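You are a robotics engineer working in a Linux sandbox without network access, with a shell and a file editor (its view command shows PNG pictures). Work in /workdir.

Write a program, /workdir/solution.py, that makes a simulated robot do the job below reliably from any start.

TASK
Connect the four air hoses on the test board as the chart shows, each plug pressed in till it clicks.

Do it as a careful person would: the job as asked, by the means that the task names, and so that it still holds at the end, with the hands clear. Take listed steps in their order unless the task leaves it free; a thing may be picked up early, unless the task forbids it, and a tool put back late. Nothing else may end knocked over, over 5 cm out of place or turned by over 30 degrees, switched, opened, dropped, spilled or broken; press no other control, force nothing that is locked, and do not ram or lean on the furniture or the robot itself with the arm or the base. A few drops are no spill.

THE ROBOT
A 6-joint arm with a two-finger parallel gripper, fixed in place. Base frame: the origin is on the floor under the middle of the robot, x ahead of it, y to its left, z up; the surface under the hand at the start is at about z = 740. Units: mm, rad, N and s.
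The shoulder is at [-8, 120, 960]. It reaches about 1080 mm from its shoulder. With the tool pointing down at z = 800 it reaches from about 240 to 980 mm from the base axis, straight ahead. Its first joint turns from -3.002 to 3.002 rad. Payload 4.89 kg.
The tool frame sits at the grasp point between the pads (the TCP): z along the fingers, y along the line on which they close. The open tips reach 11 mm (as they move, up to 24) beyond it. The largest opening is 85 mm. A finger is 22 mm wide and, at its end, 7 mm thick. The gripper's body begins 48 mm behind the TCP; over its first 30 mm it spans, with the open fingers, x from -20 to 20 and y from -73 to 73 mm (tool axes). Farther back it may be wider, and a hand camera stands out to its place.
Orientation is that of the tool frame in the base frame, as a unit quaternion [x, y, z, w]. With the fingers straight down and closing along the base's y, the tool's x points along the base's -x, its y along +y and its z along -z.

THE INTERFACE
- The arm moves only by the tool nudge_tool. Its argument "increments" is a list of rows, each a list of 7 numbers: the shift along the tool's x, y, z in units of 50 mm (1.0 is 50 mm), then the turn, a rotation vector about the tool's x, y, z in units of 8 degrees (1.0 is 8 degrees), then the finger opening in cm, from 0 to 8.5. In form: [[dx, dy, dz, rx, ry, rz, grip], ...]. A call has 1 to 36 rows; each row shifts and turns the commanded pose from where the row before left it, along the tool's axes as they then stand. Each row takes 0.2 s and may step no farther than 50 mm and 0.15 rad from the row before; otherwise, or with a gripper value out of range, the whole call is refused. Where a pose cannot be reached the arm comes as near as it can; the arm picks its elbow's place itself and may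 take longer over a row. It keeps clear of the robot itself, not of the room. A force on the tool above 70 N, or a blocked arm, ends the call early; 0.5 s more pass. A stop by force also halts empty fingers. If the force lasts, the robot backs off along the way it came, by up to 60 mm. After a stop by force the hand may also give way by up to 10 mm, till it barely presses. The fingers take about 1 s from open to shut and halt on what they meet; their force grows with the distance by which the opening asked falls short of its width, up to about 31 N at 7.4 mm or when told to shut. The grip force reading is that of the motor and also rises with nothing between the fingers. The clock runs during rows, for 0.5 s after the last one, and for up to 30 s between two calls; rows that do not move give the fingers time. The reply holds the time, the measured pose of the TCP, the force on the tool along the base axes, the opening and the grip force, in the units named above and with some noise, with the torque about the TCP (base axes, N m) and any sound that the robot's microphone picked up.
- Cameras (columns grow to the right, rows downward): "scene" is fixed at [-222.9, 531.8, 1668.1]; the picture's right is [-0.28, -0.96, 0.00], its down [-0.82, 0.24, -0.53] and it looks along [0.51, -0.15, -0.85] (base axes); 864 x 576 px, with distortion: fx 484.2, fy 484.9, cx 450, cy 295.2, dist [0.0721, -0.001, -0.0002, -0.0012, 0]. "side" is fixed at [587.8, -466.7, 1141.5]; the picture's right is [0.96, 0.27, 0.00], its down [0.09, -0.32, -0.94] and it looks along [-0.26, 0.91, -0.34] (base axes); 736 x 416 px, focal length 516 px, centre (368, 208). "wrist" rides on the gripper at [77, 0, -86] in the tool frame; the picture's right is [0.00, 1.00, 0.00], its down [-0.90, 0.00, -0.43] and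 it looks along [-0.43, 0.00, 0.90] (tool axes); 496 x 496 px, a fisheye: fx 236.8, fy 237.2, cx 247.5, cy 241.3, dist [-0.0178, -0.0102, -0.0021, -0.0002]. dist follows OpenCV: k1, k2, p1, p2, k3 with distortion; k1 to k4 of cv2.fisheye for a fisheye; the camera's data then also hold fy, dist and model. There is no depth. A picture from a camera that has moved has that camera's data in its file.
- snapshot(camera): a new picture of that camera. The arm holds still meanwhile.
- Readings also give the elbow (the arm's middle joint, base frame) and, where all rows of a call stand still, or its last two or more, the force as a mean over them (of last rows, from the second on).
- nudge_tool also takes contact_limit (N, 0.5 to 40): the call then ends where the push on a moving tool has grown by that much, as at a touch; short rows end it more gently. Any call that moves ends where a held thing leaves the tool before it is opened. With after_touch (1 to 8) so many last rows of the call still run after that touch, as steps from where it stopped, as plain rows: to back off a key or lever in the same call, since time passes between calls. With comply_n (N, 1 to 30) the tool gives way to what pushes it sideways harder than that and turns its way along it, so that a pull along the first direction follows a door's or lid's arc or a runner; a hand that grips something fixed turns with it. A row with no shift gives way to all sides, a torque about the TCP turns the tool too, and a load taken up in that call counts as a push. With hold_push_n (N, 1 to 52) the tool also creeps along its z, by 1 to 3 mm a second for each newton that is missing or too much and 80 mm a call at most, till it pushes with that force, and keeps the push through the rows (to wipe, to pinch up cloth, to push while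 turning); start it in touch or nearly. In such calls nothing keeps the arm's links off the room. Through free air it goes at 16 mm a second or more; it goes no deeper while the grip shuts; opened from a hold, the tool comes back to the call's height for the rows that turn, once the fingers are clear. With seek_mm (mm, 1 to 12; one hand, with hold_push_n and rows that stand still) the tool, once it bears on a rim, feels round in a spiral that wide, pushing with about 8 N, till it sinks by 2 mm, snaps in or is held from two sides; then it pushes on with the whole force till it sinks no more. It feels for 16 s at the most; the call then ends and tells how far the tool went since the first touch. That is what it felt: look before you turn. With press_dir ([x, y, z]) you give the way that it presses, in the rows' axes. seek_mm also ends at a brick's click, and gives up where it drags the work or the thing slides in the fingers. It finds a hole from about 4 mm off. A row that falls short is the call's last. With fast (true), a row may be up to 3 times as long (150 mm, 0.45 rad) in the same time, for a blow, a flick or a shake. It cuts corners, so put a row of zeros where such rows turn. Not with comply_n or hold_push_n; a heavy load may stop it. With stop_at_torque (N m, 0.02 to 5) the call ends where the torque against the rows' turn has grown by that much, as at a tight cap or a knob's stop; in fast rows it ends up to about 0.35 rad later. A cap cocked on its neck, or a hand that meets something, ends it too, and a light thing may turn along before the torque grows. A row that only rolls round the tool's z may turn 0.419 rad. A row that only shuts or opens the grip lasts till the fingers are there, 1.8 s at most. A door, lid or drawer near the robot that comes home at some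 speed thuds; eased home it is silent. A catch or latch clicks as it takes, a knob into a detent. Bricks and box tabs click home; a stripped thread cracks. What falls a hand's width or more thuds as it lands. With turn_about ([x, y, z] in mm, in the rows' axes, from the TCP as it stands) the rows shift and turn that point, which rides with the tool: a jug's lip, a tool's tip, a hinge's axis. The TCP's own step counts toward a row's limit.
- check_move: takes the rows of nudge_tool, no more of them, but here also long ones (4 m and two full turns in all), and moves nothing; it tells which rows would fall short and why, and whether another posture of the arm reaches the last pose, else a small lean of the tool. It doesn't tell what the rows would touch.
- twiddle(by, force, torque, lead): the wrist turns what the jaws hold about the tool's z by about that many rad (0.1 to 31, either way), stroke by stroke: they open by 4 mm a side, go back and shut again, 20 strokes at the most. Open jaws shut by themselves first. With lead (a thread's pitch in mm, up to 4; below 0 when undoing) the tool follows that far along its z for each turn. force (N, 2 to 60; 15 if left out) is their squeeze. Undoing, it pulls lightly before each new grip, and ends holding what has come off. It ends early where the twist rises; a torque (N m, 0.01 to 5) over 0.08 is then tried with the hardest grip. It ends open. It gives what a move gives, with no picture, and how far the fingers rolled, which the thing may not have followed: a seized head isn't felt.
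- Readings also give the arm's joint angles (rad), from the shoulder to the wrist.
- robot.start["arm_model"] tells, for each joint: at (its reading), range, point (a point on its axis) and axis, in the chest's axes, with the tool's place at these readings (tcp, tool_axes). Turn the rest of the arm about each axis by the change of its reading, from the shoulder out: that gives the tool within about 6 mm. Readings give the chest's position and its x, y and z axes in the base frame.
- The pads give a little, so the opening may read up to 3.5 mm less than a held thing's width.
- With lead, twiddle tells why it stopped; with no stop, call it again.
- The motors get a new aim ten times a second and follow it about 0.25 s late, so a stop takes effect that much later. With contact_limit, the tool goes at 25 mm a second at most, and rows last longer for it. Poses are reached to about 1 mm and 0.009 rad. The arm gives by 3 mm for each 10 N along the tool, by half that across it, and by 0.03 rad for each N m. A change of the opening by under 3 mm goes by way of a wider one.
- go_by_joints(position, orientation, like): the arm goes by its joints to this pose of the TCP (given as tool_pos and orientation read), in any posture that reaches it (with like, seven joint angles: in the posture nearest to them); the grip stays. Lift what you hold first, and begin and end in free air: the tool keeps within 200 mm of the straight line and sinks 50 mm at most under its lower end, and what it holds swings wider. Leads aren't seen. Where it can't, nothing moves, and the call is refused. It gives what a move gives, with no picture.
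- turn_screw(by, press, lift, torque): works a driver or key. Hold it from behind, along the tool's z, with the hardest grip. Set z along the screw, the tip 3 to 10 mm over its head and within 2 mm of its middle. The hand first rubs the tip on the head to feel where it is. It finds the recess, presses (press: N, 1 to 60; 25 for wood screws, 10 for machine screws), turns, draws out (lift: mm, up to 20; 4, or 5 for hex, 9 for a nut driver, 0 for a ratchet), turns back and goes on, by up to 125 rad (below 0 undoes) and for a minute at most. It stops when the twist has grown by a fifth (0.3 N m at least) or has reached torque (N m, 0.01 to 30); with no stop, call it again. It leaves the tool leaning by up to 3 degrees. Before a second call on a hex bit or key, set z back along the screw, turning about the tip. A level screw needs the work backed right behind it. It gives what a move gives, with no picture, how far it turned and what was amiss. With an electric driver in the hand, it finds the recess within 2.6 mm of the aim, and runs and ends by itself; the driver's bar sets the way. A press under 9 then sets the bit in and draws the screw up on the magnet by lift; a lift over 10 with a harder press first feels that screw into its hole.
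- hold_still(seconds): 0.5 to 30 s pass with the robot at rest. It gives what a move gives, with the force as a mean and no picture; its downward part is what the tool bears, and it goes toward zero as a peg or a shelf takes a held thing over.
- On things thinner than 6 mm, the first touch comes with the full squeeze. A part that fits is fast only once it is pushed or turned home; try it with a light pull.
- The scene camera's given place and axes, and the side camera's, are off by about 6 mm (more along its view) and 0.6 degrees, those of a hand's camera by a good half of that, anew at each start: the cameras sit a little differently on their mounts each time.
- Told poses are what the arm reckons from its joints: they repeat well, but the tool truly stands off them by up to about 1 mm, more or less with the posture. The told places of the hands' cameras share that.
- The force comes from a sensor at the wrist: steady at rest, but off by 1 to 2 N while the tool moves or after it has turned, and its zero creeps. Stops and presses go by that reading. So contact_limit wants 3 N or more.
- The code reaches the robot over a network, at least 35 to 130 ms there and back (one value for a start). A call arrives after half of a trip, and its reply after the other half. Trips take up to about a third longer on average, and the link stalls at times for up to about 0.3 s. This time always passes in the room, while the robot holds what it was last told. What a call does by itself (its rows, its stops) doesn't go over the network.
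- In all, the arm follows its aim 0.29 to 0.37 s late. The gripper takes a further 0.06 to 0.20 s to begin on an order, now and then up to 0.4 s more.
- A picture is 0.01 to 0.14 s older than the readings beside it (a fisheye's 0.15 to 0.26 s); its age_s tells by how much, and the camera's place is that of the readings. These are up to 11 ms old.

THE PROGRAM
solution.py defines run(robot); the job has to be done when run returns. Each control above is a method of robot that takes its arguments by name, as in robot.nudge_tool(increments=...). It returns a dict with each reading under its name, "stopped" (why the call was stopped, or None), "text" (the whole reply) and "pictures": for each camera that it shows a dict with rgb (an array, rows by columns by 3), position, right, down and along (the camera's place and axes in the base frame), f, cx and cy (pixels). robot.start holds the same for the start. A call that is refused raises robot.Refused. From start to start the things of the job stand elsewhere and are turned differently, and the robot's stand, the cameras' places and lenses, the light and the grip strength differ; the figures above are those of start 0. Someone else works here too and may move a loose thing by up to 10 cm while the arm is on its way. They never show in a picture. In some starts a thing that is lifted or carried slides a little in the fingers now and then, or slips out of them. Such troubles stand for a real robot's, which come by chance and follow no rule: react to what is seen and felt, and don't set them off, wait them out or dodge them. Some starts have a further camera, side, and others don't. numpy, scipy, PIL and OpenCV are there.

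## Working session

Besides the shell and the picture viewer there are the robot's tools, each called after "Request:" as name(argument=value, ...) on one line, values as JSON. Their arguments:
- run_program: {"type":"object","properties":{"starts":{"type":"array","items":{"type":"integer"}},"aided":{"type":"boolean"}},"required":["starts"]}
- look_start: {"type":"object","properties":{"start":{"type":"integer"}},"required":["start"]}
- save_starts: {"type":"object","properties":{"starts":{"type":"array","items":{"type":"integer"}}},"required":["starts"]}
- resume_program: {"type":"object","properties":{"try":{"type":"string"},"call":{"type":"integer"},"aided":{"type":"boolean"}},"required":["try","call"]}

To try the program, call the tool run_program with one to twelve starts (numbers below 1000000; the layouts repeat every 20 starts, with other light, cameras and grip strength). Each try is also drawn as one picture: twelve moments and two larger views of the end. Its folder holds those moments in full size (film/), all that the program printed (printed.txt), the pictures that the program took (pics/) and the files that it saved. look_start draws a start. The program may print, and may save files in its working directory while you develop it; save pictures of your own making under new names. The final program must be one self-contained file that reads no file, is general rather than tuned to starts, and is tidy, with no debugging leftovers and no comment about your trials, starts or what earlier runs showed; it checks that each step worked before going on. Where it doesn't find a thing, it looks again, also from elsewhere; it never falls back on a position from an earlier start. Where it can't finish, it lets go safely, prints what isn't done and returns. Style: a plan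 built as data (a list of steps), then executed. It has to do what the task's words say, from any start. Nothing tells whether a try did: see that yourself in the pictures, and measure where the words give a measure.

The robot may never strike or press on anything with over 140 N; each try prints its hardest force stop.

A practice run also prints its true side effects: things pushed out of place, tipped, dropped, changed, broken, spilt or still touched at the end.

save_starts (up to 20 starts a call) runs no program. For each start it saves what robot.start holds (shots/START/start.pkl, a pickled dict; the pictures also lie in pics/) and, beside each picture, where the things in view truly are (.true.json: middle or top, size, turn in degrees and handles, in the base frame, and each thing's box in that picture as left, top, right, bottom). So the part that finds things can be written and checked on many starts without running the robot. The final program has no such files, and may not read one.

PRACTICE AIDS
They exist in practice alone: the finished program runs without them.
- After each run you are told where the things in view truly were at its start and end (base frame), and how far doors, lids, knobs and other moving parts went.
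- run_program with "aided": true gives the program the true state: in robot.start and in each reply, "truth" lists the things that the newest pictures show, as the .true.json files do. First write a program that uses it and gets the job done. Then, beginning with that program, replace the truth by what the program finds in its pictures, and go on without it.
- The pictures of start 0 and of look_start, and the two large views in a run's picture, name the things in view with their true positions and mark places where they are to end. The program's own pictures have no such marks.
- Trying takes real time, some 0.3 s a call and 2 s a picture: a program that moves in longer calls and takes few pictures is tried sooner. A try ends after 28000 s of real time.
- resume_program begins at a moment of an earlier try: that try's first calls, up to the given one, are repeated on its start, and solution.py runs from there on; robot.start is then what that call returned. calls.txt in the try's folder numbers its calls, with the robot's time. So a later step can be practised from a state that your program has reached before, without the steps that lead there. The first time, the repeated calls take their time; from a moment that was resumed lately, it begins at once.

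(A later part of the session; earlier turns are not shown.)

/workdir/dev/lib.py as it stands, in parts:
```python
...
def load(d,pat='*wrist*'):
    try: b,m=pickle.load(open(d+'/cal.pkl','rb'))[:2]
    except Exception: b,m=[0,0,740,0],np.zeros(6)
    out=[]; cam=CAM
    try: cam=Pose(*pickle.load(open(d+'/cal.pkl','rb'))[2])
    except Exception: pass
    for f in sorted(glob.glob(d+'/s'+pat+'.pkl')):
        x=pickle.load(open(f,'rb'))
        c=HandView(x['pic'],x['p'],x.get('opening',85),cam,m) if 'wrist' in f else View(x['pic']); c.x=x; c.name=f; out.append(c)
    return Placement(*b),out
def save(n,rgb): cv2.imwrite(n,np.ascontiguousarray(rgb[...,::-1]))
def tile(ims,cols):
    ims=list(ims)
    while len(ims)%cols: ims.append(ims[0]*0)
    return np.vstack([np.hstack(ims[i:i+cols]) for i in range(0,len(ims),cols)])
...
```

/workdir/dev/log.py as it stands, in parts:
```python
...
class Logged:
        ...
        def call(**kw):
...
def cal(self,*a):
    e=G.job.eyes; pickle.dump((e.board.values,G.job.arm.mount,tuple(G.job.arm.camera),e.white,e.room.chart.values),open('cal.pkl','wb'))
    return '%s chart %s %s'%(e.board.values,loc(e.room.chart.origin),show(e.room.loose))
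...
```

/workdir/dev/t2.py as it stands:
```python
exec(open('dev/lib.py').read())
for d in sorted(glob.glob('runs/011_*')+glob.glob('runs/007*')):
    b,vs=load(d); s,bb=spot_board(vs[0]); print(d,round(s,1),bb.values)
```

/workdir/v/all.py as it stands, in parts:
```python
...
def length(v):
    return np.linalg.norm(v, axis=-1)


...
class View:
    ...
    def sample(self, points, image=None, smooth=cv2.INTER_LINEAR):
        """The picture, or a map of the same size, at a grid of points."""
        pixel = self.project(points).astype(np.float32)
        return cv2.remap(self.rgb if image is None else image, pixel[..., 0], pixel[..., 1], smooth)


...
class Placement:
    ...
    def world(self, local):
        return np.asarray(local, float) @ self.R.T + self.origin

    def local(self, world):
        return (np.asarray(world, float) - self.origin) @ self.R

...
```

Request:
run_program(starts=[0,2,3,4,6,7,8,9], aided=true)

```text
start 0: the program crashed; ended at 738 s after 374 calls; force stops 1, the hardest at 86 N; side effects: al green hose is still touched; picture: runs/012_start0/film.png
truly, at the start (base frame, mm): blue air hose middle [681.0, 184.0, 743.0]; blue plug middle [571.0, 129.0, 747.0], turned -49.0 degrees; blue plug middle [610.0, 83.0, 747.0], turned -49.0 degrees; yellow air hose middle [109.0, 581.0, 743.0]; yellow plug middle [22.0, 494.0, 747.0], turned -31.0 degrees; yellow plug middle [73.0, 463.0, 747.0], turned -31.0 degrees; red air hose middle [3.0, 692.0, 743.0]; red plug middle [-59.0, 585.0, 747.0], turned -16.0 degrees; red plug middle [-1.0, 569.0, 747.0], turned -16.0 degrees; green air hose middle [527.0, 168.0, 743.0]; green plug middle [422.0, 104.0, 747.0], turned -45.0 degrees; green plug middle [464.0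, 62.0, 747.0], turned -45.0 degrees; hose chart middle [541.0, 622.0, 873.0], turned -53.0 degrees
truly, at the end (base frame, mm): blue air hose middle [415.0, 400.0, 832.0]; blue plug middle [262.0, 417.0, 803.0], turned -110.0 degrees; blue plug middle [553.0, 289.0, 754.0], turned 42.0 degrees; yellow air hose middle [246.0, 488.0, 823.0]; yellow plug middle [304.0, 375.0, 804.0], turned -30.0 degrees; yellow plug middle [306.0, 574.0, 803.0], turned 89.0 degrees; red air hose middle [451.0, 388.0, 841.0]; red plug middle [546.0, 333.0, 804.0], turned 14.0 degrees; red plug middle [347.0, 332.0, 803.0], turned 40.0 degrees; green air hose middle [370.0, 416.0, 860.0]; green plug middle [475.0, 403.0, 805.0], turned -168.0 degrees; green plug middle [388.0, 293.0, 805.0], turned 36.0 degrees; hose chart middle [541.0, 622.0, 873.0], turned -53.0 degrees
connect blue PUSH IN: the blue plug has moved
connect blue PUSH IN: the blue plug is not where it seemed to be
connect blue PUSH IN: the blue plug is not where it seemed to be
connect blue PUSH IN: the fingers did not close on the blue plug alone
connect blue PUSH IN: the blue plug is not between the fingers
Traceback (most recent call last):
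  File "solution.py", line 1323, in execute
    step.action(*step.args)
    ~~~~~~~~~~~^^^^^^^^^^^^
  File "solution.py", line 1391, in g
    r=f(self,*a,**k)
  File "solution.py", line 1295, in connect
    self.take(colour, plug, grasp)
    ~~~~~~~~~^^^^^^^^^^^^^^^^^^^^^
  File "solution.py", line 1278, in take
    self.hand.take(colour, plug, grasp)
    ~~~~~~~~~~~~~~^^^^^^^^^^^^^^^^^^^^^
  File "solution.py", line 1391, in g
    r=f(self,*a,**k)
  File "solution.py", line 1150, in take
    self.check_grip()
    ~~~~~~~~~~~~~~~^^
  File "solution.py", line 1125, in check_grip
    raise Trouble(f"the {self.colour} plug is not between the fingers")
<run_path>.Trouble: the blue plug is not between the fingers

During handling of the above exception, another exception occurred:

Traceback (most recent call last):
  File "solution.py", line 1334, in run
    job.execute(job.connections() + [Step(job.inspect, ()), Step(job.withdraw, ())])
    ~~~~~~~~~~~^^^^^^^^^^^^^^^^^^^^^^^^^^^^^^^^^^^^^^^^^^^^^^^^^^^^^^^^^^^^^^^^^^^^^
  File "solution.py", line 1328, in execute
    self.hand.get_clear()
    ~~~~~~~~~~~~~~~~~~~^^
  File "solution.py", line 1391, in g
    r=f(self,*a,**k)
  File "solution.py", line 1225, in get_clear
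    self.lay_down()
    ~~~~~~~~~~~~~^^
  File "solution.py", line 1391, in g
    r=f(self,*a,**k)
  File "solution.py", line 1210, in lay_down
    self.planner.go(self.arm, shifted(pose, 25 * UP), CARRY_HEIGHT, step=25, swivel=0.1)
    ~~~~~~~~~~~~~~~^^^^^^^^^^^^^^^^^^^^^^^^^^^^^^^^^^^^^^^^^^^^^^^^^^^^^^^^^^^^^^^^^^^^^
  File "solution.py", line 954, in go
    raise Trouble("the hand was stopped on its way")
<run_path>.Trouble: the hand was stopped on its way

start 2: the program ran to its end; ended at 824 s after 424 calls; force stops 0; side effects: none; picture: runs/012_start2/film.png
truly, at the start (base frame, mm): blue air hose middle [652.0, 72.0, 743.0]; blue plug middle [544.0, 13.0, 747.0], turned -47.0 degrees; blue plug middle [584.0, -31.0, 747.0], turned -47.0 degrees; yellow air hose middle [217.0, 479.0, 743.0]; yellow plug middle [173.0, 392.0, 747.0], turned -41.0 degrees; yellow plug middle [219.0, 353.0, 747.0], turned -41.0 degrees; red air hose middle [212.0, 652.0, 743.0]; red plug middle [97.0, 607.0, 747.0], turned -54.0 degrees; red plug middle [132.0, 558.0, 747.0], turned -54.0 degrees; green air hose middle [566.0, 181.0, 743.0]; green plug middle [469.0, 102.0, 747.0], turned -35.0 degrees; green plug middle [519.0, 68.0, 747.0], turned -35.0 degrees
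truly, at the end (base frame, mm): blue air hose middle [415.0, 448.0, 826.0]; blue plug middle [443.0, 507.0, 803.0], turned -77.0 degrees; blue plug middle [332.0, 417.0, 804.0], turned -120.0 degrees; yellow air hose middle [418.0, 481.0, 826.0]; yellow plug middle [376.0, 574.0, 804.0], turned -180.0 degrees; yellow plug middle [375.0, 375.0, 803.0], turned 71.0 degrees; red air hose middle [532.0, 361.0, 828.0]; red plug middle [617.0, 334.0, 804.0], turned 111.0 degrees; red plug middle [418.0, 332.0, 804.0], turned 68.0 degrees; green air hose middle [549.0, 316.0, 815.0]; green plug middle [550.0, 401.0, 804.0], turned -154.0 degrees; green plug middle [460.0, 290.0, 803.0], turned 50.0 degrees; hose chart middle [678.0, 584.0, 873.0], turned -54.0 degrees
connect red C: the red plug is not between the fingers
connect blue A: the blue plug is not between the fingers
Not done: []

start 3: the program ran to its end; ended at 1159 s after 649 calls; force stops 0; side effects: none; picture: runs/012_start3/film.png
truly, at the start (base frame, mm): blue air hose middle [807.0, 107.0, 743.0]; blue plug middle [683.0, 115.0, 747.0], turned -79.0 degrees; blue plug middle [694.0, 56.0, 747.0], turned -79.0 degrees; yellow air hose middle [212.0, 563.0, 743.0]; yellow plug middle [101.0, 509.0, 747.0], turned -50.0 degrees; yellow plug middle [139.0, 463.0, 747.0], turned -50.0 degrees; red air hose middle [164.0, 779.0, 743.0]; red plug middle [65.0, 706.0, 747.0], turned -40.0 degrees; red plug middle [111.0, 667.0, 747.0], turned -40.0 degrees; green air hose middle [525.0, 168.0, 743.0]; green plug middle [413.0, 182.0, 747.0], turned -26.0 degrees; green plug middle [466.0, 156.0, 747.0], turned -26.0 degrees; hose chart middle [719.0, 516.0, 873.0], turned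 -53.0 degrees
truly, at the end (base frame, mm): blue air hose middle [433.0, 420.0, 885.0]; blue plug middle [443.0, 507.0, 803.0], turned -130.0 degrees; blue plug middle [332.0, 417.0, 803.0], turned -93.0 degrees; yellow air hose middle [319.0, 487.0, 828.0]; yellow plug middle [375.0, 375.0, 803.0], turned -50.0 degrees; yellow plug middle [376.0, 574.0, 803.0], turned 79.0 degrees; red air hose middle [540.0, 333.0, 804.0]; red plug middle [617.0, 334.0, 803.0], turned -98.0 degrees; red plug middle [418.0, 332.0, 804.0], turned 19.0 degrees; green air hose middle [472.0, 347.0, 812.0]; green plug middle [430.0, 241.0, 751.0], turned 90.0 degrees; green plug middle [549.0, 401.0, 803.0], turned -178.0 degrees; hose chart middle [721.0, 518.0, 873.0], turned -53.0 degrees
connect green D: the fingers cannot get at the green plug
connect green D: the fingers cannot get at the green plug
connect green D: the fingers cannot get at the green plug
connect green D: the fingers cannot get at the green plug
connect green D: the fingers cannot get at the green plug
connect green D: the fingers cannot get at the green plug
connect red CLAMP SHUT: the red plug did not click into CLAMP SHUT
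connect red CLAMP SHUT: the red plug has moved
Not done: [('green', 'D')]

start 4: the program ran to its end; ended at 751 s after 395 calls; force stops 0; side effects: none; picture: runs/012_start4/film.png
truly, at the start (base frame, mm): blue air hose middle [663.0, 170.0, 743.0]; blue plug middle [567.0, 92.0, 747.0], turned -37.0 degrees; blue plug middle [615.0, 57.0, 747.0], turned -37.0 degrees; yellow air hose middle [147.0, 653.0, 743.0]; yellow plug middle [81.0, 548.0, 747.0], turned -18.0 degrees; yellow plug middle [138.0, 529.0, 747.0], turned -18.0 degrees; red air hose middle [163.0, 830.0, 743.0]; red plug middle [42.0, 804.0, 747.0], turned -63.0 degrees; red plug middle [69.0, 750.0, 747.0], turned -63.0 degrees; green air hose middle [544.0, 286.0, 743.0]; green plug middle [419.0, 271.0, 747.0], turned -58.0 degrees; green plug middle [450.0, 221.0, 747.0], turned -58.0 degrees; seal plate middle [773.0, -30.0, 756.0], turned -45.0 degrees
truly, at the end (base frame, mm): blue air hose middle [348.0, 595.0, 907.0]; blue plug middle [297.0, 523.0, 804.0], turned -120.0 degrees; blue plug middle [408.0, 613.0, 804.0], turned 59.0 degrees; yellow air hose middle [285.0, 594.0, 827.0]; yellow plug middle [339.0, 481.0, 803.0], turned -70.0 degrees; yellow plug middle [341.0, 680.0, 803.0], turned 89.0 degrees; red air hose middle [482.0, 490.0, 844.0]; red plug middle [382.0, 438.0, 803.0], turned -61.0 degrees; red plug middle [581.0, 439.0, 803.0], turned -179.0 degrees; green air hose middle [510.0, 414.0, 836.0]; green plug middle [514.0, 507.0, 803.0], turned -170.0 degrees; green plug middle [424.0, 396.0, 804.0], turned 50.0 degrees; hose chart middle [665.0, 638.0, 873.0], turned -58.0 degrees
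connect red C: there is no free way for the arm
connect red C: there is no free way for the arm
connect red C: there is no free way for the arm
Not done: []

start 6: the program ran to its end; ended at 876 s after 468 calls; force stops 0; side effects: none; picture: runs/012_start6/film.png
truly, at the start (base frame, mm): blue air hose middle [776.0, 73.0, 744.0]; blue plug middle [671.0, 21.0, 747.0], turned -50.0 degrees; blue plug middle [696.0, -27.0, 747.0], turned -48.0 degrees; yellow air hose middle [344.0, 592.0, 743.0]; yellow plug middle [223.0, 586.0, 747.0], turned -78.0 degrees; yellow plug middle [236.0, 527.0, 747.0], turned -78.0 degrees; red air hose middle [183.0, 622.0, 743.0]; red plug middle [61.0, 599.0, 747.0], turned -65.0 degrees; red plug middle [87.0, 544.0, 747.0], turned -65.0 degrees; green air hose middle [754.0, 149.0, 744.0]; green plug middle [626.0, 139.0, 747.0], turned -73.0 degrees; green plug middle [654.0, 88.0, 747.0], turned -76.0 degrees
truly, at the end (base frame, mm): blue air hose middle [487.0, 494.0, 836.0]; blue plug middle [515.0, 507.0, 804.0], turned 4.0 degrees; blue plug middle [403.0, 417.0, 803.0], turned -51.0 degrees; yellow air hose middle [507.0, 395.0, 818.0]; yellow plug middle [446.0, 375.0, 803.0], turned -69.0 degrees; yellow plug middle [508.0, 544.0, 771.0], turned 89.0 degrees; red air hose middle [574.0, 370.0, 837.0]; red plug middle [687.0, 334.0, 803.0], turned 0.0 degrees; red plug middle [488.0, 333.0, 804.0], turned -108.0 degrees; green air hose middle [623.0, 315.0, 807.0]; green plug middle [620.0, 401.0, 804.0], turned -150.0 degrees; green plug middle [530.0, 290.0, 804.0], turned 27.0 degrees; hose chart middle [629.0, 643.0, 873.0], turned -46.0 degrees
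Not done: []

start 7: the program ran to its end; ended at 1084 s after 594 calls; force stops 0; side effects: none; picture: runs/012_start7/film.png
truly, at the start (base frame, mm): blue air hose middle [740.0, 241.0, 743.0]; blue plug middle [634.0, 178.0, 747.0], turned -45.0 degrees; blue plug middle [676.0, 136.0, 747.0], turned -45.0 degrees; yellow air hose middle [242.0, 657.0, 743.0]; yellow plug middle [148.0, 609.0, 747.0], turned -72.0 degrees; yellow plug middle [167.0, 552.0, 747.0], turned -72.0 degrees; red air hose middle [211.0, 893.0, 743.0]; red plug middle [105.0, 830.0, 747.0], turned -45.0 degrees; red plug middle [148.0, 788.0, 747.0], turned -45.0 degrees; green air hose middle [574.0, 324.0, 743.0]; green plug middle [473.0, 253.0, 747.0], turned -41.0 degrees; green plug middle [518.0, 214.0, 747.0], turned -41.0 degrees
truly, at the end (base frame, mm): blue air hose middle [379.0, 634.0, 904.0]; blue plug middle [332.0, 558.0, 804.0], turned -120.0 degrees; blue plug middle [443.0, 649.0, 803.0], turned 50.0 degrees; yellow air hose middle [327.0, 622.0, 839.0]; yellow plug middle [376.0, 715.0, 803.0], turned 80.0 degrees; yellow plug middle [374.0, 516.0, 804.0], turned 109.0 degrees; red air hose middle [537.0, 495.0, 855.0]; red plug middle [616.0, 475.0, 804.0], turned -117.0 degrees; red plug middle [417.0, 474.0, 804.0], turned -31.0 degrees; green air hose middle [552.0, 456.0, 804.0]; green plug middle [550.0, 542.0, 803.0], turned -160.0 degrees; green plug middle [459.0, 431.0, 803.0], turned 19.0 degrees; hose chart middle [637.0, 791.0, 873.0], turned -49.0 degrees
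connect red C: there is no free way for the arm
connect red CLAMP SHUT: the red plug has moved
connect red CLAMP SHUT: the red plug is not between the fingers
connect red CLAMP SHUT: the fingers did not close on the red plug alone
connect red CLAMP SHUT: the red plug did not click into CLAMP SHUT
Not done: []

start 8: the program ran to its end; ended at 713 s after 378 calls; force stops 0; side effects: none; picture: runs/012_start8/film.png
truly, at the start (base frame, mm): blue air hose middle [760.0, 159.0, 743.0]; blue plug middle [691.0, 57.0, 747.0], turned -20.0 degrees; blue plug middle [747.0, 36.0, 747.0], turned -20.0 degrees; yellow air hose middle [364.0, 634.0, 743.0]; yellow plug middle [251.0, 584.0, 747.0], turned -52.0 degrees; yellow plug middle [288.0, 537.0, 747.0], turned -52.0 degrees; red air hose middle [233.0, 774.0, 743.0]; red plug middle [139.0, 694.0, 747.0], turned -35.0 degrees; red plug middle [188.0, 659.0, 747.0], turned -35.0 degrees; green air hose middle [734.0, 292.0, 746.0]; green plug middle [654.0, 196.0, 747.0], turned -21.0 degrees; green plug middle [710.0, 175.0, 747.0], turned -21.0 degrees
truly, at the end (base frame, mm): blue air hose middle [457.0, 486.0, 908.0]; blue plug middle [403.0, 417.0, 804.0], turned -114.0 degrees; blue plug middle [514.0, 507.0, 804.0], turned 27.0 degrees; yellow air hose middle [394.0, 486.0, 825.0]; yellow plug middle [445.0, 375.0, 803.0], turned -69.0 degrees; yellow plug middle [447.0, 574.0, 804.0], turned 60.0 degrees; red air hose middle [617.0, 362.0, 825.0]; red plug middle [687.0, 334.0, 804.0], turned 91.0 degrees; red plug middle [488.0, 332.0, 803.0], turned -23.0 degrees; green air hose middle [638.0, 333.0, 826.0]; green plug middle [530.0, 290.0, 804.0], turned -141.0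 degrees; green plug middle [621.0, 401.0, 804.0], turned -142.0 degrees; hose chart middle [675.0, 686.0, 873.0], turned -47.0 degrees
connect red CLAMP SHUT: the red plug has moved
Not done: []

start 9: the program ran to its end; ended at 1277 s after 662 calls; force stops 0; side effects: none; picture: runs/012_start9/film.png
truly, at the start (base frame, mm): blue air hose middle [719.0, 198.0, 743.0]; blue plug middle [596.0, 196.0, 747.0], turned -75.0 degrees; blue plug middle [612.0, 138.0, 747.0], turned -75.0 degrees; yellow air hose middle [195.0, 566.0, 748.0]; yellow plug middle [130.0, 472.0, 747.0], turned -33.0 degrees; yellow plug middle [180.0, 439.0, 747.0], turned -33.0 degrees; red air hose middle [243.0, 702.0, 743.0]; red plug middle [123.0, 689.0, 747.0], turned -74.0 degrees; red plug middle [140.0, 631.0, 747.0], turned -74.0 degrees; green air hose middle [610.0, 246.0, 743.0]; green plug middle [496.0, 215.0, 747.0], turned -68.0 degrees; green plug middle [518.0, 160.0, 747.0], turned -68.0 degrees
truly, at the end (base frame, mm): blue air hose middle [366.0, 483.0, 851.0]; blue plug middle [373.0, 578.0, 804.0], turned -130.0 degrees; blue plug middle [261.0, 487.0, 804.0], turned -31.0 degrees; yellow air hose middle [242.0, 668.0, 818.0]; yellow plug middle [306.0, 645.0, 804.0], turned 75.0 degrees; yellow plug middle [194.0, 564.0, 757.0], turned -31.0 degrees; red air hose middle [428.0, 456.0, 815.0]; red plug middle [346.0, 403.0, 804.0], turned 40.0 degrees; red plug middle [546.0, 404.0, 803.0], turned -78.0 degrees; green air hose middle [482.0, 392.0, 819.0]; green plug middle [479.0, 472.0, 804.0], turned -150.0 degrees; green plug middle [389.0, 361.0, 804.0], turned 71.0 degrees; hose chart middle [554.0, 669.0, 873.0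], turned -50.0 degrees
connect yellow B: the yellow plug is not between the fingers
connect yellow B: the fingers cannot get at the yellow plug
connect yellow B: the fingers cannot get at the yellow plug
connect yellow B: the fingers cannot get at the yellow plug
connect yellow B: the fingers cannot get at the yellow plug
connect yellow B: the fingers cannot get at the yellow plug
connect red CLAMP SHUT: the fingers did not close on the red plug alone
connect red CLAMP SHUT: the red plug did not click into CLAMP SHUT
connect blue A: the blue plug is not between the fingers
connect blue A: the blue plug is not between the fingers
connect blue A: the blue plug is not between the fingers
Not done: [('yellow', 'B')]
```

```bash
cd /workdir && python3 dev/sum.py 012
```

```text
012_start0 t738 | g:OPEN | g:D F[1.1, -0.4, 5.3] | y:OUT F[0.6, 1.1, 5.2] | y:B F[0.6, -0.8, 8.0] | r:C F[1.4, -0.1, 5.6] | r:SHUT F[-0.3, 0.3, 9.9] | b:A | b:IN ASIDE@310 <confirm@314 the blue plug has moved> | b:IN <examine@323 the blue plug is not where it seemed to be> | b:IN <examine@332 the blue plug is not where it seemed to be> | b:IN <take@350 the fingers did not close on the blue plug alone> | b:IN <take@367 the blue plug is not between the fingers> {lay_down stopped in row 27: the force on the tool passed its limit at  [-95.7  78.5 167.@372} <lay_down@372 the hand was stopped on its way>
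012_start2 t817 | y:OUT | y:B F[3.4, 2.2, 4.6] | g:OPEN | g:D | r:C {carry stopped in row 9: the held thing left the tool; the commande thud [-291.4  -19.8  @198} <carry@198 the red plug is not between the fingers> | r:C o15.2 F[3.5, 1.8, 5.0] | r:SHUT | b:A <take@301 the blue plug is not between the fingers> {get_clear stopped in row 1: the held thing left the tool; the commande  [ 346.  -119.   @304} | b:A | b:IN ASIDE@354 o14.0 | OUT:2.5 B:-1.5 OPEN:2.0 SHUT:3.2 H IN:inf
012_start3 t1152 | g:OPEN | g:D ASIDE@68 <move_aside@68 the fingers cannot get at the green plug> | g:D ASIDE@77 <move_aside@77 the fingers cannot get at the green plug> | g:D ASIDE@86 <move_aside@86 the fingers cannot get at the green plug> | g:D ASIDE@95 <move_aside@95 the fingers cannot get at the green plug> | g:D ASIDE@104 <move_aside@104 the fingers cannot get at the green plug> | g:D ASIDE@113 <move_aside@113 the fingers cannot get at the green plug> | y:OUT F[-1.1, 5.3, -3.1] | y:B F[-1.8, 5.7, -2.5] | r:C F[-1.6, 5.3, -2.4] | r:SHUT <insert@482 the red plug did not click into CLAMP SHUT> | r:SHUT <confirm@508 the red plug has moved> | r:SHUT o14.0 | b:IN | b:A | OUT:3.0 H IN:inf
012_start4 t744 | g:OPEN F[-7.8, 1.6, -3.4] | g:D | y:OUT | y:B | r:C <take@193 there is no free way for the arm> | r:C <take@203 there is no free way for the arm> | r:C <take@213 there is no free way for the arm> | r:C ax2.3 | r:SHUT | b:A F[-7.4, 2.1, -2.7] | b:IN | OPEN:1.9 OUT:3.8 B:1.5 SHUT:inf
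012_start6 t868 | g:OPEN F[-2.0, -3.1, 7.0] | g:D F[-3.4, -4.1, 9.6] | y:OUT F[-6.8, -2.9, 6.9] | y:B F[-5.5, -3.0, 8.8] | r:C o13.9 F[-6.7, 21.9, 4.0] {insert   [ 36.4 -14.6 101. ] [-7.9, 27.4, 5.4] 13.9@202} {insert   [ 38.6 -17.  100.2] [-7.9, 25.8, 5.0] 13.9@203} {insert  pop [ 44.3 -20.7  99.8] [-5.4, -1.6, 3.1] 13.9@204} {SEAT PUSH OUT []@225} | r:SHUT F[-7.6, -1.2, 4.2] {SEAT PUSH OUT []@265} | b:A F[-0.1, -4.0, 8.8] {SEAT PUSH OUT []@310} | b:IN ASIDE@316 rim12.7 rim12.8 rim12.5 rim12.6 rim12.7 {SEAT PUSH OUT []@457} | OPEN:1.7 OUT:inf C:2.2 SHUT:2.1 {SEAT PUSH OUT []@466}
012_start7 t1078 | g:OPEN F[-10.6, 6.6, -0.1] | g:D F[-9.3, -0.8, 1.5] | y:OUT F[-3.3, -8.9, 1.6] | y:B F[-8.5, -1.2, 0.5] | r:C ASIDE@194 <take@215 there is no free way for the arm> | r:C ASIDE@224 F[-8.6, -0.8, 0.7] | r:SHUT <confirm@290 the red plug has moved> | r:SHUT o14.8 F[-0.6, -12.9, 1.9] {press stopped in row 1: the held thing left the tool; the commande  [186.2 146.3  99.3] @318} <press@318 the red plug is not between the fingers> | r:SHUT <take@345 the fingers did not close on the red plug alone> | r:SHUT o14.3 F[-6.3, -0.9, 0.2] ax-2.1 rim14.7 rim13.9 rim15.1 rim13.0 rim12.0 rim8.9 rim14.8 rim14.6 <insert@451 the red plug did not click into CLAMP SHUT> | r:SHUT F[-5.0, -1.8, -0.1] | b:A F[-10.2, 3.9, 0.3] | b:IN o14.0 | OPEN:1.6 OUT:2.5 B:2.2 C:1.7 H IN:inf
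012_start8 t706 | g:OPEN F[-0.8, -2.6, 4.9] | g:D o16.6 F[-5.3, -4.0, 3.6] | y:OUT F[-6.9, -4.2, 0.7] | y:B F[-5.7, -4.9, 1.3] | r:C F[-5.6, -4.2, 2.6] | r:SHUT <confirm@242 the red plug has moved> | r:SHUT | b:A | b:IN F[-5.0, -1.6, 0.6] | OPEN:2.5 OUT:4.0 SHUT:1.8
012_start9 t1270 | y:OUT F[-7.0, -0.4, 1.7] | y:B ASIDE@66 <take@76 the yellow plug is not between the fingers> {get_clear stopped in row 2: the held thing left the tool; the commande  [-103.3  -70.6  @79} | y:B ASIDE@87 <move_aside@87 the fingers cannot get at the yellow plug> | y:B ASIDE@96 <move_aside@96 the fingers cannot get at the yellow plug> | y:B ASIDE@105 <move_aside@105 the fingers cannot get at the yellow plug> | y:B ASIDE@114 <move_aside@114 the fingers cannot get at the yellow plug> | y:B ASIDE@123 <move_aside@123 the fingers cannot get at the yellow plug> | g:OPEN F[6.2, -4.1, -2.3] | g:D | r:C F[-7.3, -0.2, 2.6] | r:SHUT <take@259 the fingers did not close on the red plug alone> | r:SHUT F[-5.2, -0.7, 2.1] {press   [190.6 149.5  90.1] [-6.0, 0.3, 27.6] 16.4@301} rim9.9 rim13.3 rim13.2 rim13.2 rim12.1 rim13.2 <insert@390 the red plug did not click into CLAMP SHUT> | r:SHUT o14.0 ax-2.3 | b:IN F[4.6, -4.2, -1.4] | b:A <take@502 the blue plug is not between the fingers> {get_clear stopped in row 1: the held thing left the tool; the commande  [251.2 120.5  96@505} | b:A ASIDE@513 ASIDE@531 <take@565 the blue plug is not between the fingers> {get_clear stopped in row 1: the held thing left the tool; the commande  [-266.4  -60.8  @568} | b:A {carry stopped in row 10: the held thing left the tool; the command thud [-210.9  -28.6  @587} <carry@587 the blue plug is not between the fingers> | b:A rim12.0 | OUT:2.7 C:1.5
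```

```bash
cd /workdir && cat > dev/lg.sh <<'EOF'
#!/bin/sh
# lg.sh run from to
awk -v a=$2 -v b=$3 '{n=substr($1,2)+0; if(n>=a&&n<=b)print}' /workdir/runs/$1/log.txt | grep -v "connect TROUBLE\|insert TROUBLE\|  truth " | sed -E 's/(TROUBLE[^[]*) [rgby]\[.*/\1/' | cut -c1-${4:-200}
EOF
chmod +x dev/lg.sh; dev/lg.sh 012_start3 18 68; echo; dev/lg.sh 012_start9 56 87; cat > dev/pm.py <<'EOF'
import sys,glob,pickle,cv2,numpy as np
# pm.py cols height run:call[:x0,y0,x1,y1] ...
cols,h=int(sys.argv[1]),int(sys.argv[2]); ims=[]
for a in sys.argv[3:]:
    r,*rest=a.split(':')
    for c in rest[0].split(','):
        fs=sorted(glob.glob(f'/workdir/runs/{r}/s0*.pkl'),key=lambda f:abs(int(f.split('/')[-1][1:5])-int(c)))
        f=fs[0]; im=pickle.load(open(f,'rb'))['pic']['rgb'][...,::-1]
        if len(rest)>1: x0,y0,x1,y1=map(int,rest[1].split(',')); im=im[y0:y1,x0:x1]
        elif 'scene' in f: im=im[40:540,170:670]
        im=cv2.resize(np.ascontiguousarray(im),None,fx=h/im.shape[0],fy=h/im.shape[0],interpolation=cv2.INTER_AREA if h<im.shape[0] else cv2.INTER_CUBIC)
        cv2.putText(im,r[4:]+' '+f.split('/')[-1][:-4],(3,14),0,0.5,(0,255,255),1); ims.append(im)
w=max(i.shape[1] for i in ims)
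ims=[np.pad(i,((0,h-i.shape[0]),(0,w-i.shape[1]),(0,0))) for i in ims]
while len(ims)%cols: ims.append(ims[0]*0)
cv2.imwrite('/workdir/v/m.png',np.vstack([np.hstack(ims[i:i+cols]) for i in range(0,len(ims),cols)]))
EOF
python3 dev/pm.py 4 420 012_start3:20,63,65,67 012_start9:61,64,72,85
```

```text
[18 t30]  survey -> None [396.  353.7 739.2  -0.8] chart [114. 346.   0.] {red:[Plug([-423.7   23.     7.3] -84° p0.3), Plug([-483.3   17.2    7.7] -83° p2.0)], green:[Plug([189.  -87.6   6.6] -72° p-
[18 t30]  connect green CLAMP OPEN
[20 t38]   search -> [Plug([ 132.5 -107.2    7.2] -72° p-1.3), Plug([189.3 -88.    7.1] -72° p0.7)] g[ 134 -109    8] y-71 t90 g[189 -90   8] y-71 t90
[25 t53]   examine -> [Plug([189.4 -87.6   7. ] -72° p0.0), [Plug([ 132.1 -106.8    7.3] -72° p-0.3)]] g[ 134 -109    8] y-71 t90 g[189 -90   8] y-71 t90
[26 t53]   take green Plug([189.4 -87.6   7. ] -72° p0.0) Grasp(lean 40 open 34 cost 0.4 head -63)
[33 t67]    lower -> 1.0 
[35 t70]   take -> None Held([-0.6  0.  24.1] lean 40.0 skew 0.0) open 16.3
[35 t70]   insert CLAMP OPEN -44°
[37 t79]    carry -> None F [ 0.2 -0.7  2.1] open 16.3
[38 t79]     held: axial 0.7 side -0.1 skew 2.7 expect [ 75.3 142.   96. ] g[104 -56  12] y44 t70 g[ 75 142  97] y135 t2
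[53 t100]    press -> 5.9  17.0:0/0 15.0:1/1 12.9:0/0 11.3:1/0 10.4:3/1 9.4:4/0 8.9:5/1 7.0:4/0 6.6:6/1 5.9:7/1 | off [0.1 0.6] open 16.3
[58 t108]     ! press  snap [ 61.4 156.   82. ] [-0.1, -1.7, 12.4] 16.3
[58 t108]    press -> 0.2  5.5:9/0 4.8:11/1 4.3:13/1 1.8:11/1 0.2:11/1 | off [0.2 0.7] open 16.3
[62 t113]  connect -> None g[104 -56  12] y44 t70 g[ 75 142  64] y137 t1
[62 t113]  connect green D
[64 t119]   search -> [Plug([105.6 -53.5   7.5] -145° p-13.3)] g[104 -56  12] y44 t70 g[ 75 142  64] y137 t1
[68 t131]   examine -> [Plug([106.2 -54.4  12.7] -147° p-21.8), []] g[104 -56  12] y44 t70 g[ 75 142  64] y137 t1
[68 t131]   move_aside green Plug([106.2 -54.4  12.7] -147° p-21.8) []
[68 t131]   move_aside TROUBLE the fingers cannot get at the green plug

[56 t111]     ! press  snap [-157.8  154.3   84. ] [-6.5, -0.7, 12.3] 15.6
[56 t111]    press -> 0.8  5.3:8/2 4.9:10/1 4.0:12/1 3.5:14/1 0.8:11/1 | off [-0.  -0.2] open 15.6
[60 t117]  connect -> None y[-170  143   65] y30 t1 y[-112  -62    9] y128 t82
[60 t117]  connect yellow B
[62 t123]   search -> [Plug([-113.3  -61.2    8.8] -41° p19.5)] y[-170  143   65] y30 t1 y[-112  -62    9] y128 t82
[66 t136]   examine -> [Plug([-113.5  -60.4    8.9] -38° p-7.3), [Plug([-277.1   18.1    6.8] -122° p-2.4)]] y[-170  143   65] y30 t1 y[-112  -62    9] y128 t82
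[66 t136]   move_aside yellow Plug([-113.5  -60.4    8.9] -38° p-7.3) [Plug([-277.1   18.1    6.8] -122° p-2.4)]
[67 t136]    take yellow Plug([-113.5  -60.4    8.9] -38° p-7.3) Grasp(lean -30 open 25 cost 4.1 head -47)
[74 t149]     lower -> 0.3 
[76 t152]    take TROUBLE the yellow plug is not between the fingers
[78 t152]   move_aside TROUBLE the yellow plug is not between the fingers
[79 t153]     ! get_clear stopped in row 2: the held thing left the tool; the commande  [-103.3  -70.6   88.5] [-0.4, -0.2, 0.5] 0.0
[81 t157]  connect yellow B
[83 t161]   search -> [Plug([-125.3  -41.4   16.5] -43° p-44.3)] y[-170  143   65] y30 t1 y[-124  -42   19] y138 t92
[87 t173]   examine -> [Plug([-125.6  -40.4   18. ] -48° p3.9), [Plug([-276.5   17.6    7. ] -121° p-1.6)]] y[-170  143   65] y30 t1 y[-124  -42   19] y138 t92
[87 t173]   move_aside yellow Plug([-125.6  -40.4   18. ] -48° p3.9) [Plug([-276.5   17.6    7. ] -121° p-1.6)]
[87 t173]   move_aside TROUBLE the fingers cannot get at the yellow plug
```

View /workdir/v/m.png

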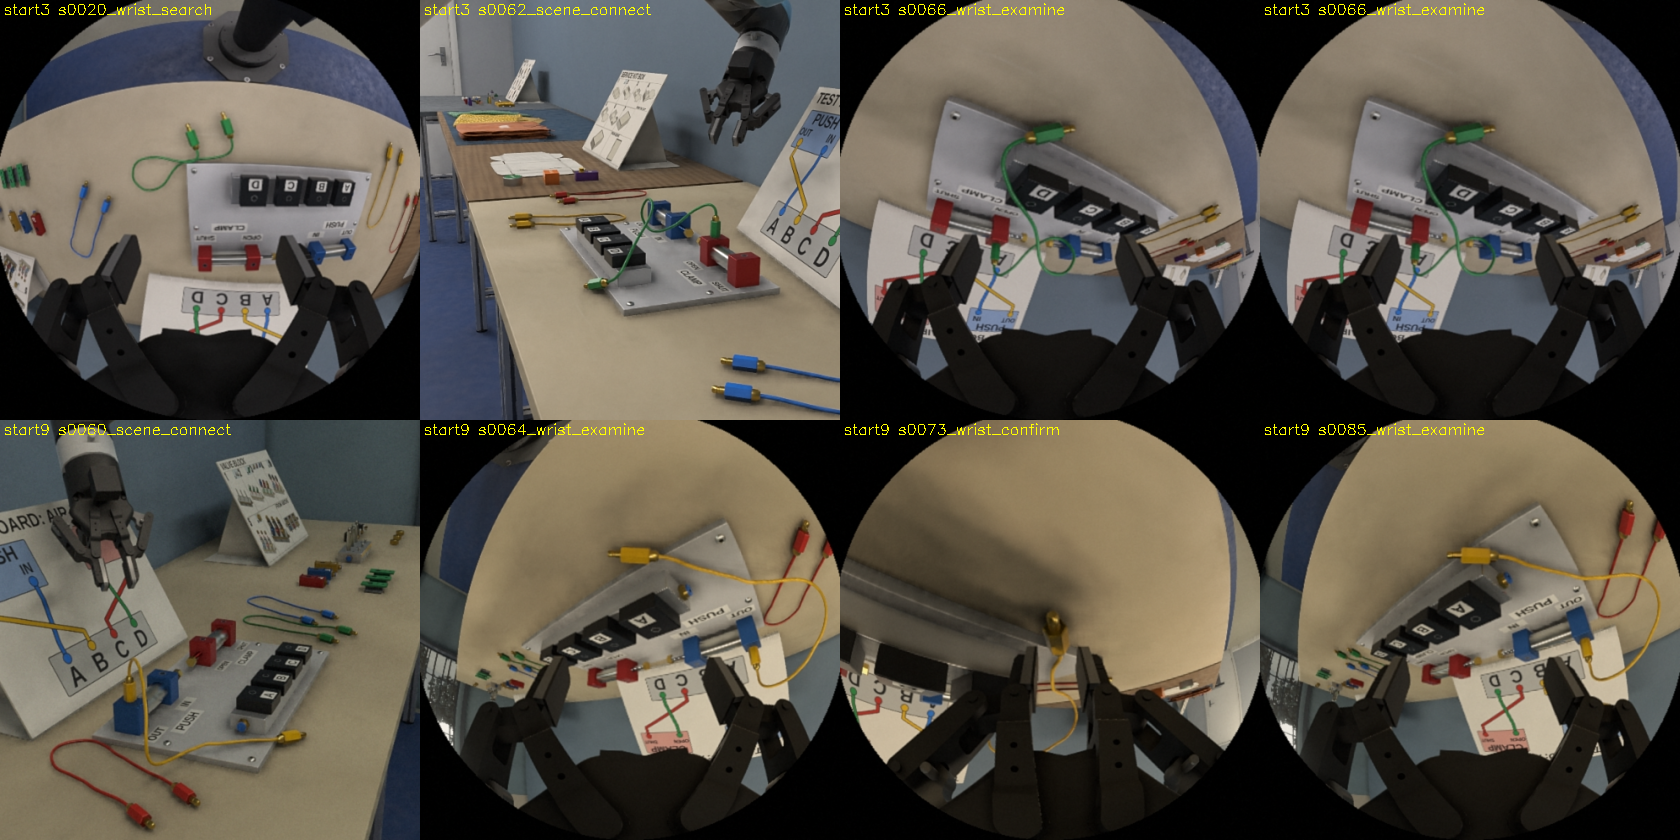

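```bash
cd /workdir && dev/lg.sh 012_start6 181 205 170; dev/lg.sh 012_start6 310 440 170 | grep -v "lower\|search"; python3 dev/pm.py 4 420 012_start6:20,184,188,201,225,315,348,466
```

```text
[182 t347]     ! press  snap [-19.7 -14.3  81.7] [-6.2, -3.1, 18.7] 16.0
[182 t347]    press -> -0.8  4.2:9/2 3.9:10/2 3.3:12/1 1.0:10/1 -0.8:10/1 | off [-0.3 -0.3] open 16.0
[186 t353]  connect -> None y[-30  -1  64] y-114 t1 y[-170  142   65] y14 t0
[186 t353]  connect red C
[188 t357]   search -> [Plug([-180.9   11.4   16.4] -176° p-19.5), Plug([-218.9   31.9    6.5] -175° p-5.6)] r[-224   31   10] y173 t82 r[-187   10   21] y146 t65
[192 t369]   examine -> [Plug([-185.2    9.9   22.6] -177° p-26.4), [Plug([-221.9   31.4    9.3] -176° p-7.6), Plug([-43.8 103.6  18.5] 57° p-14.8)]] r[-224   31   10] y1
[193 t369]   take red Plug([-185.2    9.9   22.6] -177° p-26.4) Grasp(lean 50 open 34 cost 0.0 head -154)
[197 t382]    lower -> 0.2 
[199 t385]   take -> None Held([-3.2  0.  24.2] lean 50.0 skew 0.0) open 13.9
[199 t385]   insert C 115°
[200 t391]    carry -> None F [-6.7 21.9  4. ] open 13.9
[201 t391]     held: axial -0.5 side 0.0 skew 0.7 expect [24.1  4.5 97.4] r[-224   31    9] y172 t81 r[23  4 98] y-155 t2
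[202 t394]     ! insert   [ 36.4 -14.6 101. ] [-7.9, 27.4, 5.4] 13.9
[203 t395]     ! insert   [ 38.6 -17.  100.2] [-7.9, 25.8, 5.0] 13.9
[204 t396]     ! insert  pop [ 44.3 -20.7  99.8] [-5.4, -1.6, 3.1] 13.9
[310 t592]     ! SEAT PUSH OUT []
[310 t592]  connect -> None b[118  57  18] y164 t90 b[-90  -1  64] y-96 t2
[310 t592]  connect blue PUSH IN
[316 t608]   examine -> [Plug([114.1  57.6  18.3] -19° p3.4), [Plug([-73.9 104.7  19.8] -70° p3.9)]] b[116  56  19] y153 t94 b[-90   0  64] y-96 t2
[316 t608]   move_aside blue Plug([114.1  57.6  18.3] -19° p3.4) [Plug([-73.9 104.7  19.8] -70° p3.9)]
[317 t608]    take blue Plug([114.1  57.6  18.3] -19° p3.4) Grasp(lean -30 open 34 cost 0.8 head -11)
[324 t628]    take -> None Held([-0.1  0.  24.3] lean -30.0 skew 0.0) open 16.3
[330 t646]    lay_down -> None {red:[], green:[], blue:[Plug([-300.  120.    7.] 150° p0.0)], yellow:[]}
[330 t646]   move_aside -> None 
[337 t667]   examine -> [Plug([-274.6  104.3   11. ] 115° p-15.5), []] b[-276  107   10] y-64 t75 b[-90   0  64] y-96 t1
[338 t667]   take blue Plug([-274.6  104.3   11. ] 115° p-15.5) Grasp(lean 55 open 34 cost 0.3 head 121)
[348 t690]   take -> None Held([-3.8  0.  24.1] lean 55.0 skew 0.0) open 16.3
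[348 t690]   insert PUSH IN -44°
[349 t695]    carry -> None F [-2.4 -0.1  1.1] open 16.3
[350 t695]     held: axial 0.5 side 0.2 skew 2.5 expect [-74.9 141.5  96.8] b[-74 141  97] y-45 t3 b[-90   0  64] y-96 t1
[365 t718]    press -> 6.7  16.7:0/0 14.9:0/0 12.6:0/0 11.9:1/2 10.8:2/1 10.0:4/1 9.3:5/1 7.6:4/1 7.0:6/1 6.7:7/1 | off [0.3 0.4] open 16.3
[373 t730]    press -> 2.8  5.9:9/0 5.6:11/1 4.8:13/2 4.4:15/0 3.7:17/0 3.5:18/0 3.1:20/1 2.8:23/0 | off [0.8 0.7] open 16.0
[383 t746]    press -> 12.7  16.4:0/0 14.3:0/0 13.3:0/0 13.0:3/1 12.8:6/0 12.7:8/1 | off [-0.   0.5] open 16.0
[396 t764]    press -> 12.8  15.8:0/0 14.0:0/0 12.8:0/0 12.9:3/3 12.9:6/0 12.8:9/2 | off [0.3 0.5] open 16.0
[408 t781]    press -> 12.5  16.1:0/0 14.5:1/0 13.0:2/0 12.8:5/1 12.5:8/0 | off [0.4 0.8] open 16.0
[421 t799]    press -> 12.6  16.3:0/1 14.6:0/0 13.6:0/0 12.9:3/1 12.7:5/0 12.6:7/0 | off [0.  0.4] open 16.0
[431 t814]    press -> 12.7  15.7:0/0 14.0:0/0 12.9:1/0 12.7:5/2 12.7:8/1 | off [0.4 0.7] open 16.0
```

View /workdir/v/m.png

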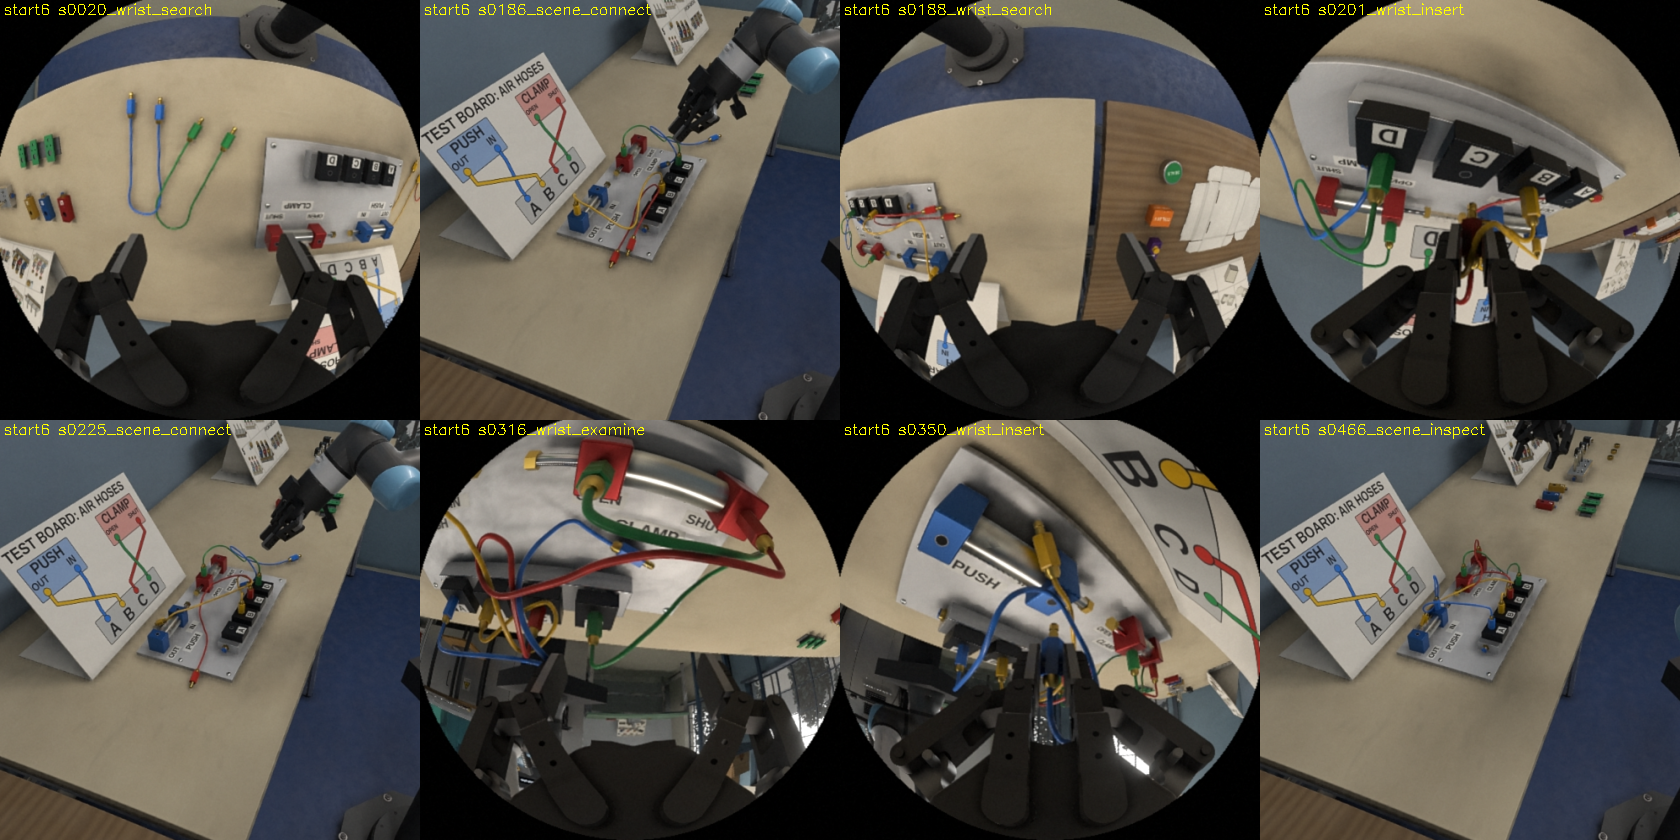

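```bash
cd /workdir && dev/lg.sh 012_start3 270 400 190 | grep -v "lower\|search" | head -22; echo; dev/lg.sh 012_start9 245 320 190 | grep -v "lower\|search"; cat > dev/top.py <<'EOF'
exec(open('dev/lib.py').read())
seen={}
for d in sorted(glob.glob('runs/007*')+glob.glob('runs/01[1-9]_*')):
    if glob.glob(d+'/cal.pkl'): seen[int(d.split('start')[1])%20]=d
ims=[]
for k,d in sorted(seen.items()):
    b,vs=load(d,'00[0-2]*wrist*' if '007' not in d else '*wrist*'); vs=[v for v in vs[:9] if v.tool.R[2,2]<-0.95]
    out=[]
    for sg in (-1,1):
        v=min(vs,key=lambda v:length(b.local(v.p)[:2]-[sg*330,0]))
        us=np.arange(130,520,1.6)*sg; us=us[::sg]; u,w=np.meshgrid(us,np.arange(220,-160,-1.6))
        out.append(v.sample(b.world(np.stack([u,w,u*0+3],-1)),smooth=cv2.INTER_CUBIC))
    im=np.ascontiguousarray(np.hstack(out)); cv2.putText(im,str(k),(3,18),0,0.7,(255,255,0),2); ims.append(im)
save('v/m.png',tile(ims,4))
EOF
python3 dev/top.py
```

```text
[277 t543]    press -> 5.0  15.9:0/0 14.0:0/0 12.9:-0/1 12.0:0/1 10.5:1/2 9.7:2/1 9.0:4/1 6.9:4/1 6.1:4/1 5.4:7/1 5.0:8/1 | off [-0.1 -0.4] open 16.1
[288 t560]    press -> -4.2  4.5:10/2 3.9:12/2 3.5:14/1 2.6:16/1 2.3:17/1 1.5:19/1 0.6:20/1 -0.9:20/1 -2.3:20/1 -3.5:20/1 -4.2:22/1 | off [-0.2 -0.7] open 16.1
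[310 t591]    press -> -0.7  15.6:-0/1 13.5:-0/0 12.3:-0/0 10.6:-0/1 9.6:-0/1 8.5:-0/0 7.6:-0/0 5.6:1/1 4.9:2/3 3.8:2/1 3.0:4/0 2.5:5/0 0.6:4/0 0.1:5/1 -0.7:7/1 | off [-0.1  0.5] open 16.1
[316 t600]    press -> -3.1  -1.4:10/1 -1.9:12/2 -2.2:14/2 -2.6:15/0 -3.1:18/1 -3.1:21/1 | off [-0.3  0.6] open 16.1
[331 t622]    press -> 6.2  16.2:0/0 14.0:1/0 13.1:0/1 11.8:-0/1 10.1:0/0 9.1:0/0 8.2:0/0 6.1:-0/1 6.0:2/0 5.8:5/1 6.2:8/2 | off [ 0.5 -0.1] open 16.1
[336 t630]    press -> 3.8  6.2:12/1 6.1:14/1 5.9:17/2 5.8:20/3 3.8:21/3 | off [ 0.  -1.5] open 16.1
[360 t664]    press -> -2.3  16.3:0/0 14.3:0/0 13.1:1/0 11.3:0/0 10.4:0/0 9.4:0/0 7.5:0/0 6.4:0/0 5.4:0/0 3.7:1/1 3.2:2/3 2.0:3/1 1.1:4/1 -0.4:4/1 -0.8:5/1 -1.7:7/1 -2.3:9/1 | off [0.1 0.4] 
[365 t672]    press -> -2.5  -2.3:10/2 -2.4:15/1 -2.4:18/1 -2.4:20/2 -2.5:23/2 | off [0.3 0.5] open 16.1
[384 t699]    press -> 4.2  15.6:0/1 13.7:1/0 12.7:1/1 10.8:0/0 9.8:0/0 8.8:0/0 7.7:0/0 5.8:-0/0 4.8:0/0 4.5:3/1 4.4:6/2 4.2:8/2 | off [0.5 0.2] open 16.1
[392 t710]    press -> -1.6  1.2:10/1 -0.2:6/1 -0.7:7/1 -0.7:9/1 -1.0:12/3 -1.5:15/1 -1.6:20/2 -1.6:23/3 | off [0.4 1.1] open 16.1

[249 t505]   examine -> [Plug([-221.6   95.9   16.6] -118° p-31.2), [Plug([-157.5  -16.2   16.9] -76° p-2.7)]] r[31  1 65] y-5 t1 r[-223   95   15] y62 t60
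[250 t505]   take red Plug([-221.6   95.9   16.6] -118° p-31.2) Grasp(lean 45 open 34 cost 0.0 head -118)
[259 t528]   take TROUBLE the fingers did not close on the red plug alone
[262 t530]  connect red CLAMP SHUT
[269 t549]   examine -> [Plug([-223.4   93.4   10.8] 68° p14.6), [Plug([-164.8  -21.3   17.5] -84° p-1.1)]] r[31  1 65] y-5 t1 r[-225   92   10] y68 t75
[270 t549]   take red Plug([-223.4   93.4   10.8] 68° p14.6) Grasp(lean 45 open 34 cost 0.3 head 57)
[280 t572]   take -> None Held([-2.4  0.  24.6] lean 45.0 skew 0.0) open 16.4
[280 t572]   insert CLAMP SHUT -154°
[281 t579]    carry -> None F [-5.2 -0.7  2.1] open 16.4
[282 t579]     held: axial 0.4 side -0.3 skew -2.3 expect [169.6 142.1  96.8] r[31  1 65] y-5 t1 r[170 142 102] y26 t175
[296 t600]    press -> 8.3  15.6:0/0 13.6:-0/0 12.2:-2/0 11.4:-3/0 10.3:0/1 9.3:0/1 8.9:3/2 8.4:4/2 8.3:7/1 | off [ 1.4 -1.7] open 16.4
[301 t608]     ! press   [190.6 149.5  90.1] [-6.0, 0.3, 27.6] 16.4
[301 t608]    press -> 7.9  8.2:10/3 8.1:13/1 8.1:15/1 8.0:18/1 7.9:22/1 | off [ 2.1 -2.3] open 16.4
[314 t626]    press -> 9.9  16.5:1/1 15.0:3/1 13.2:5/1 12.0:6/2 10.9:6/2 9.9:7/2 | off [0.9 1.6] open 16.4
```

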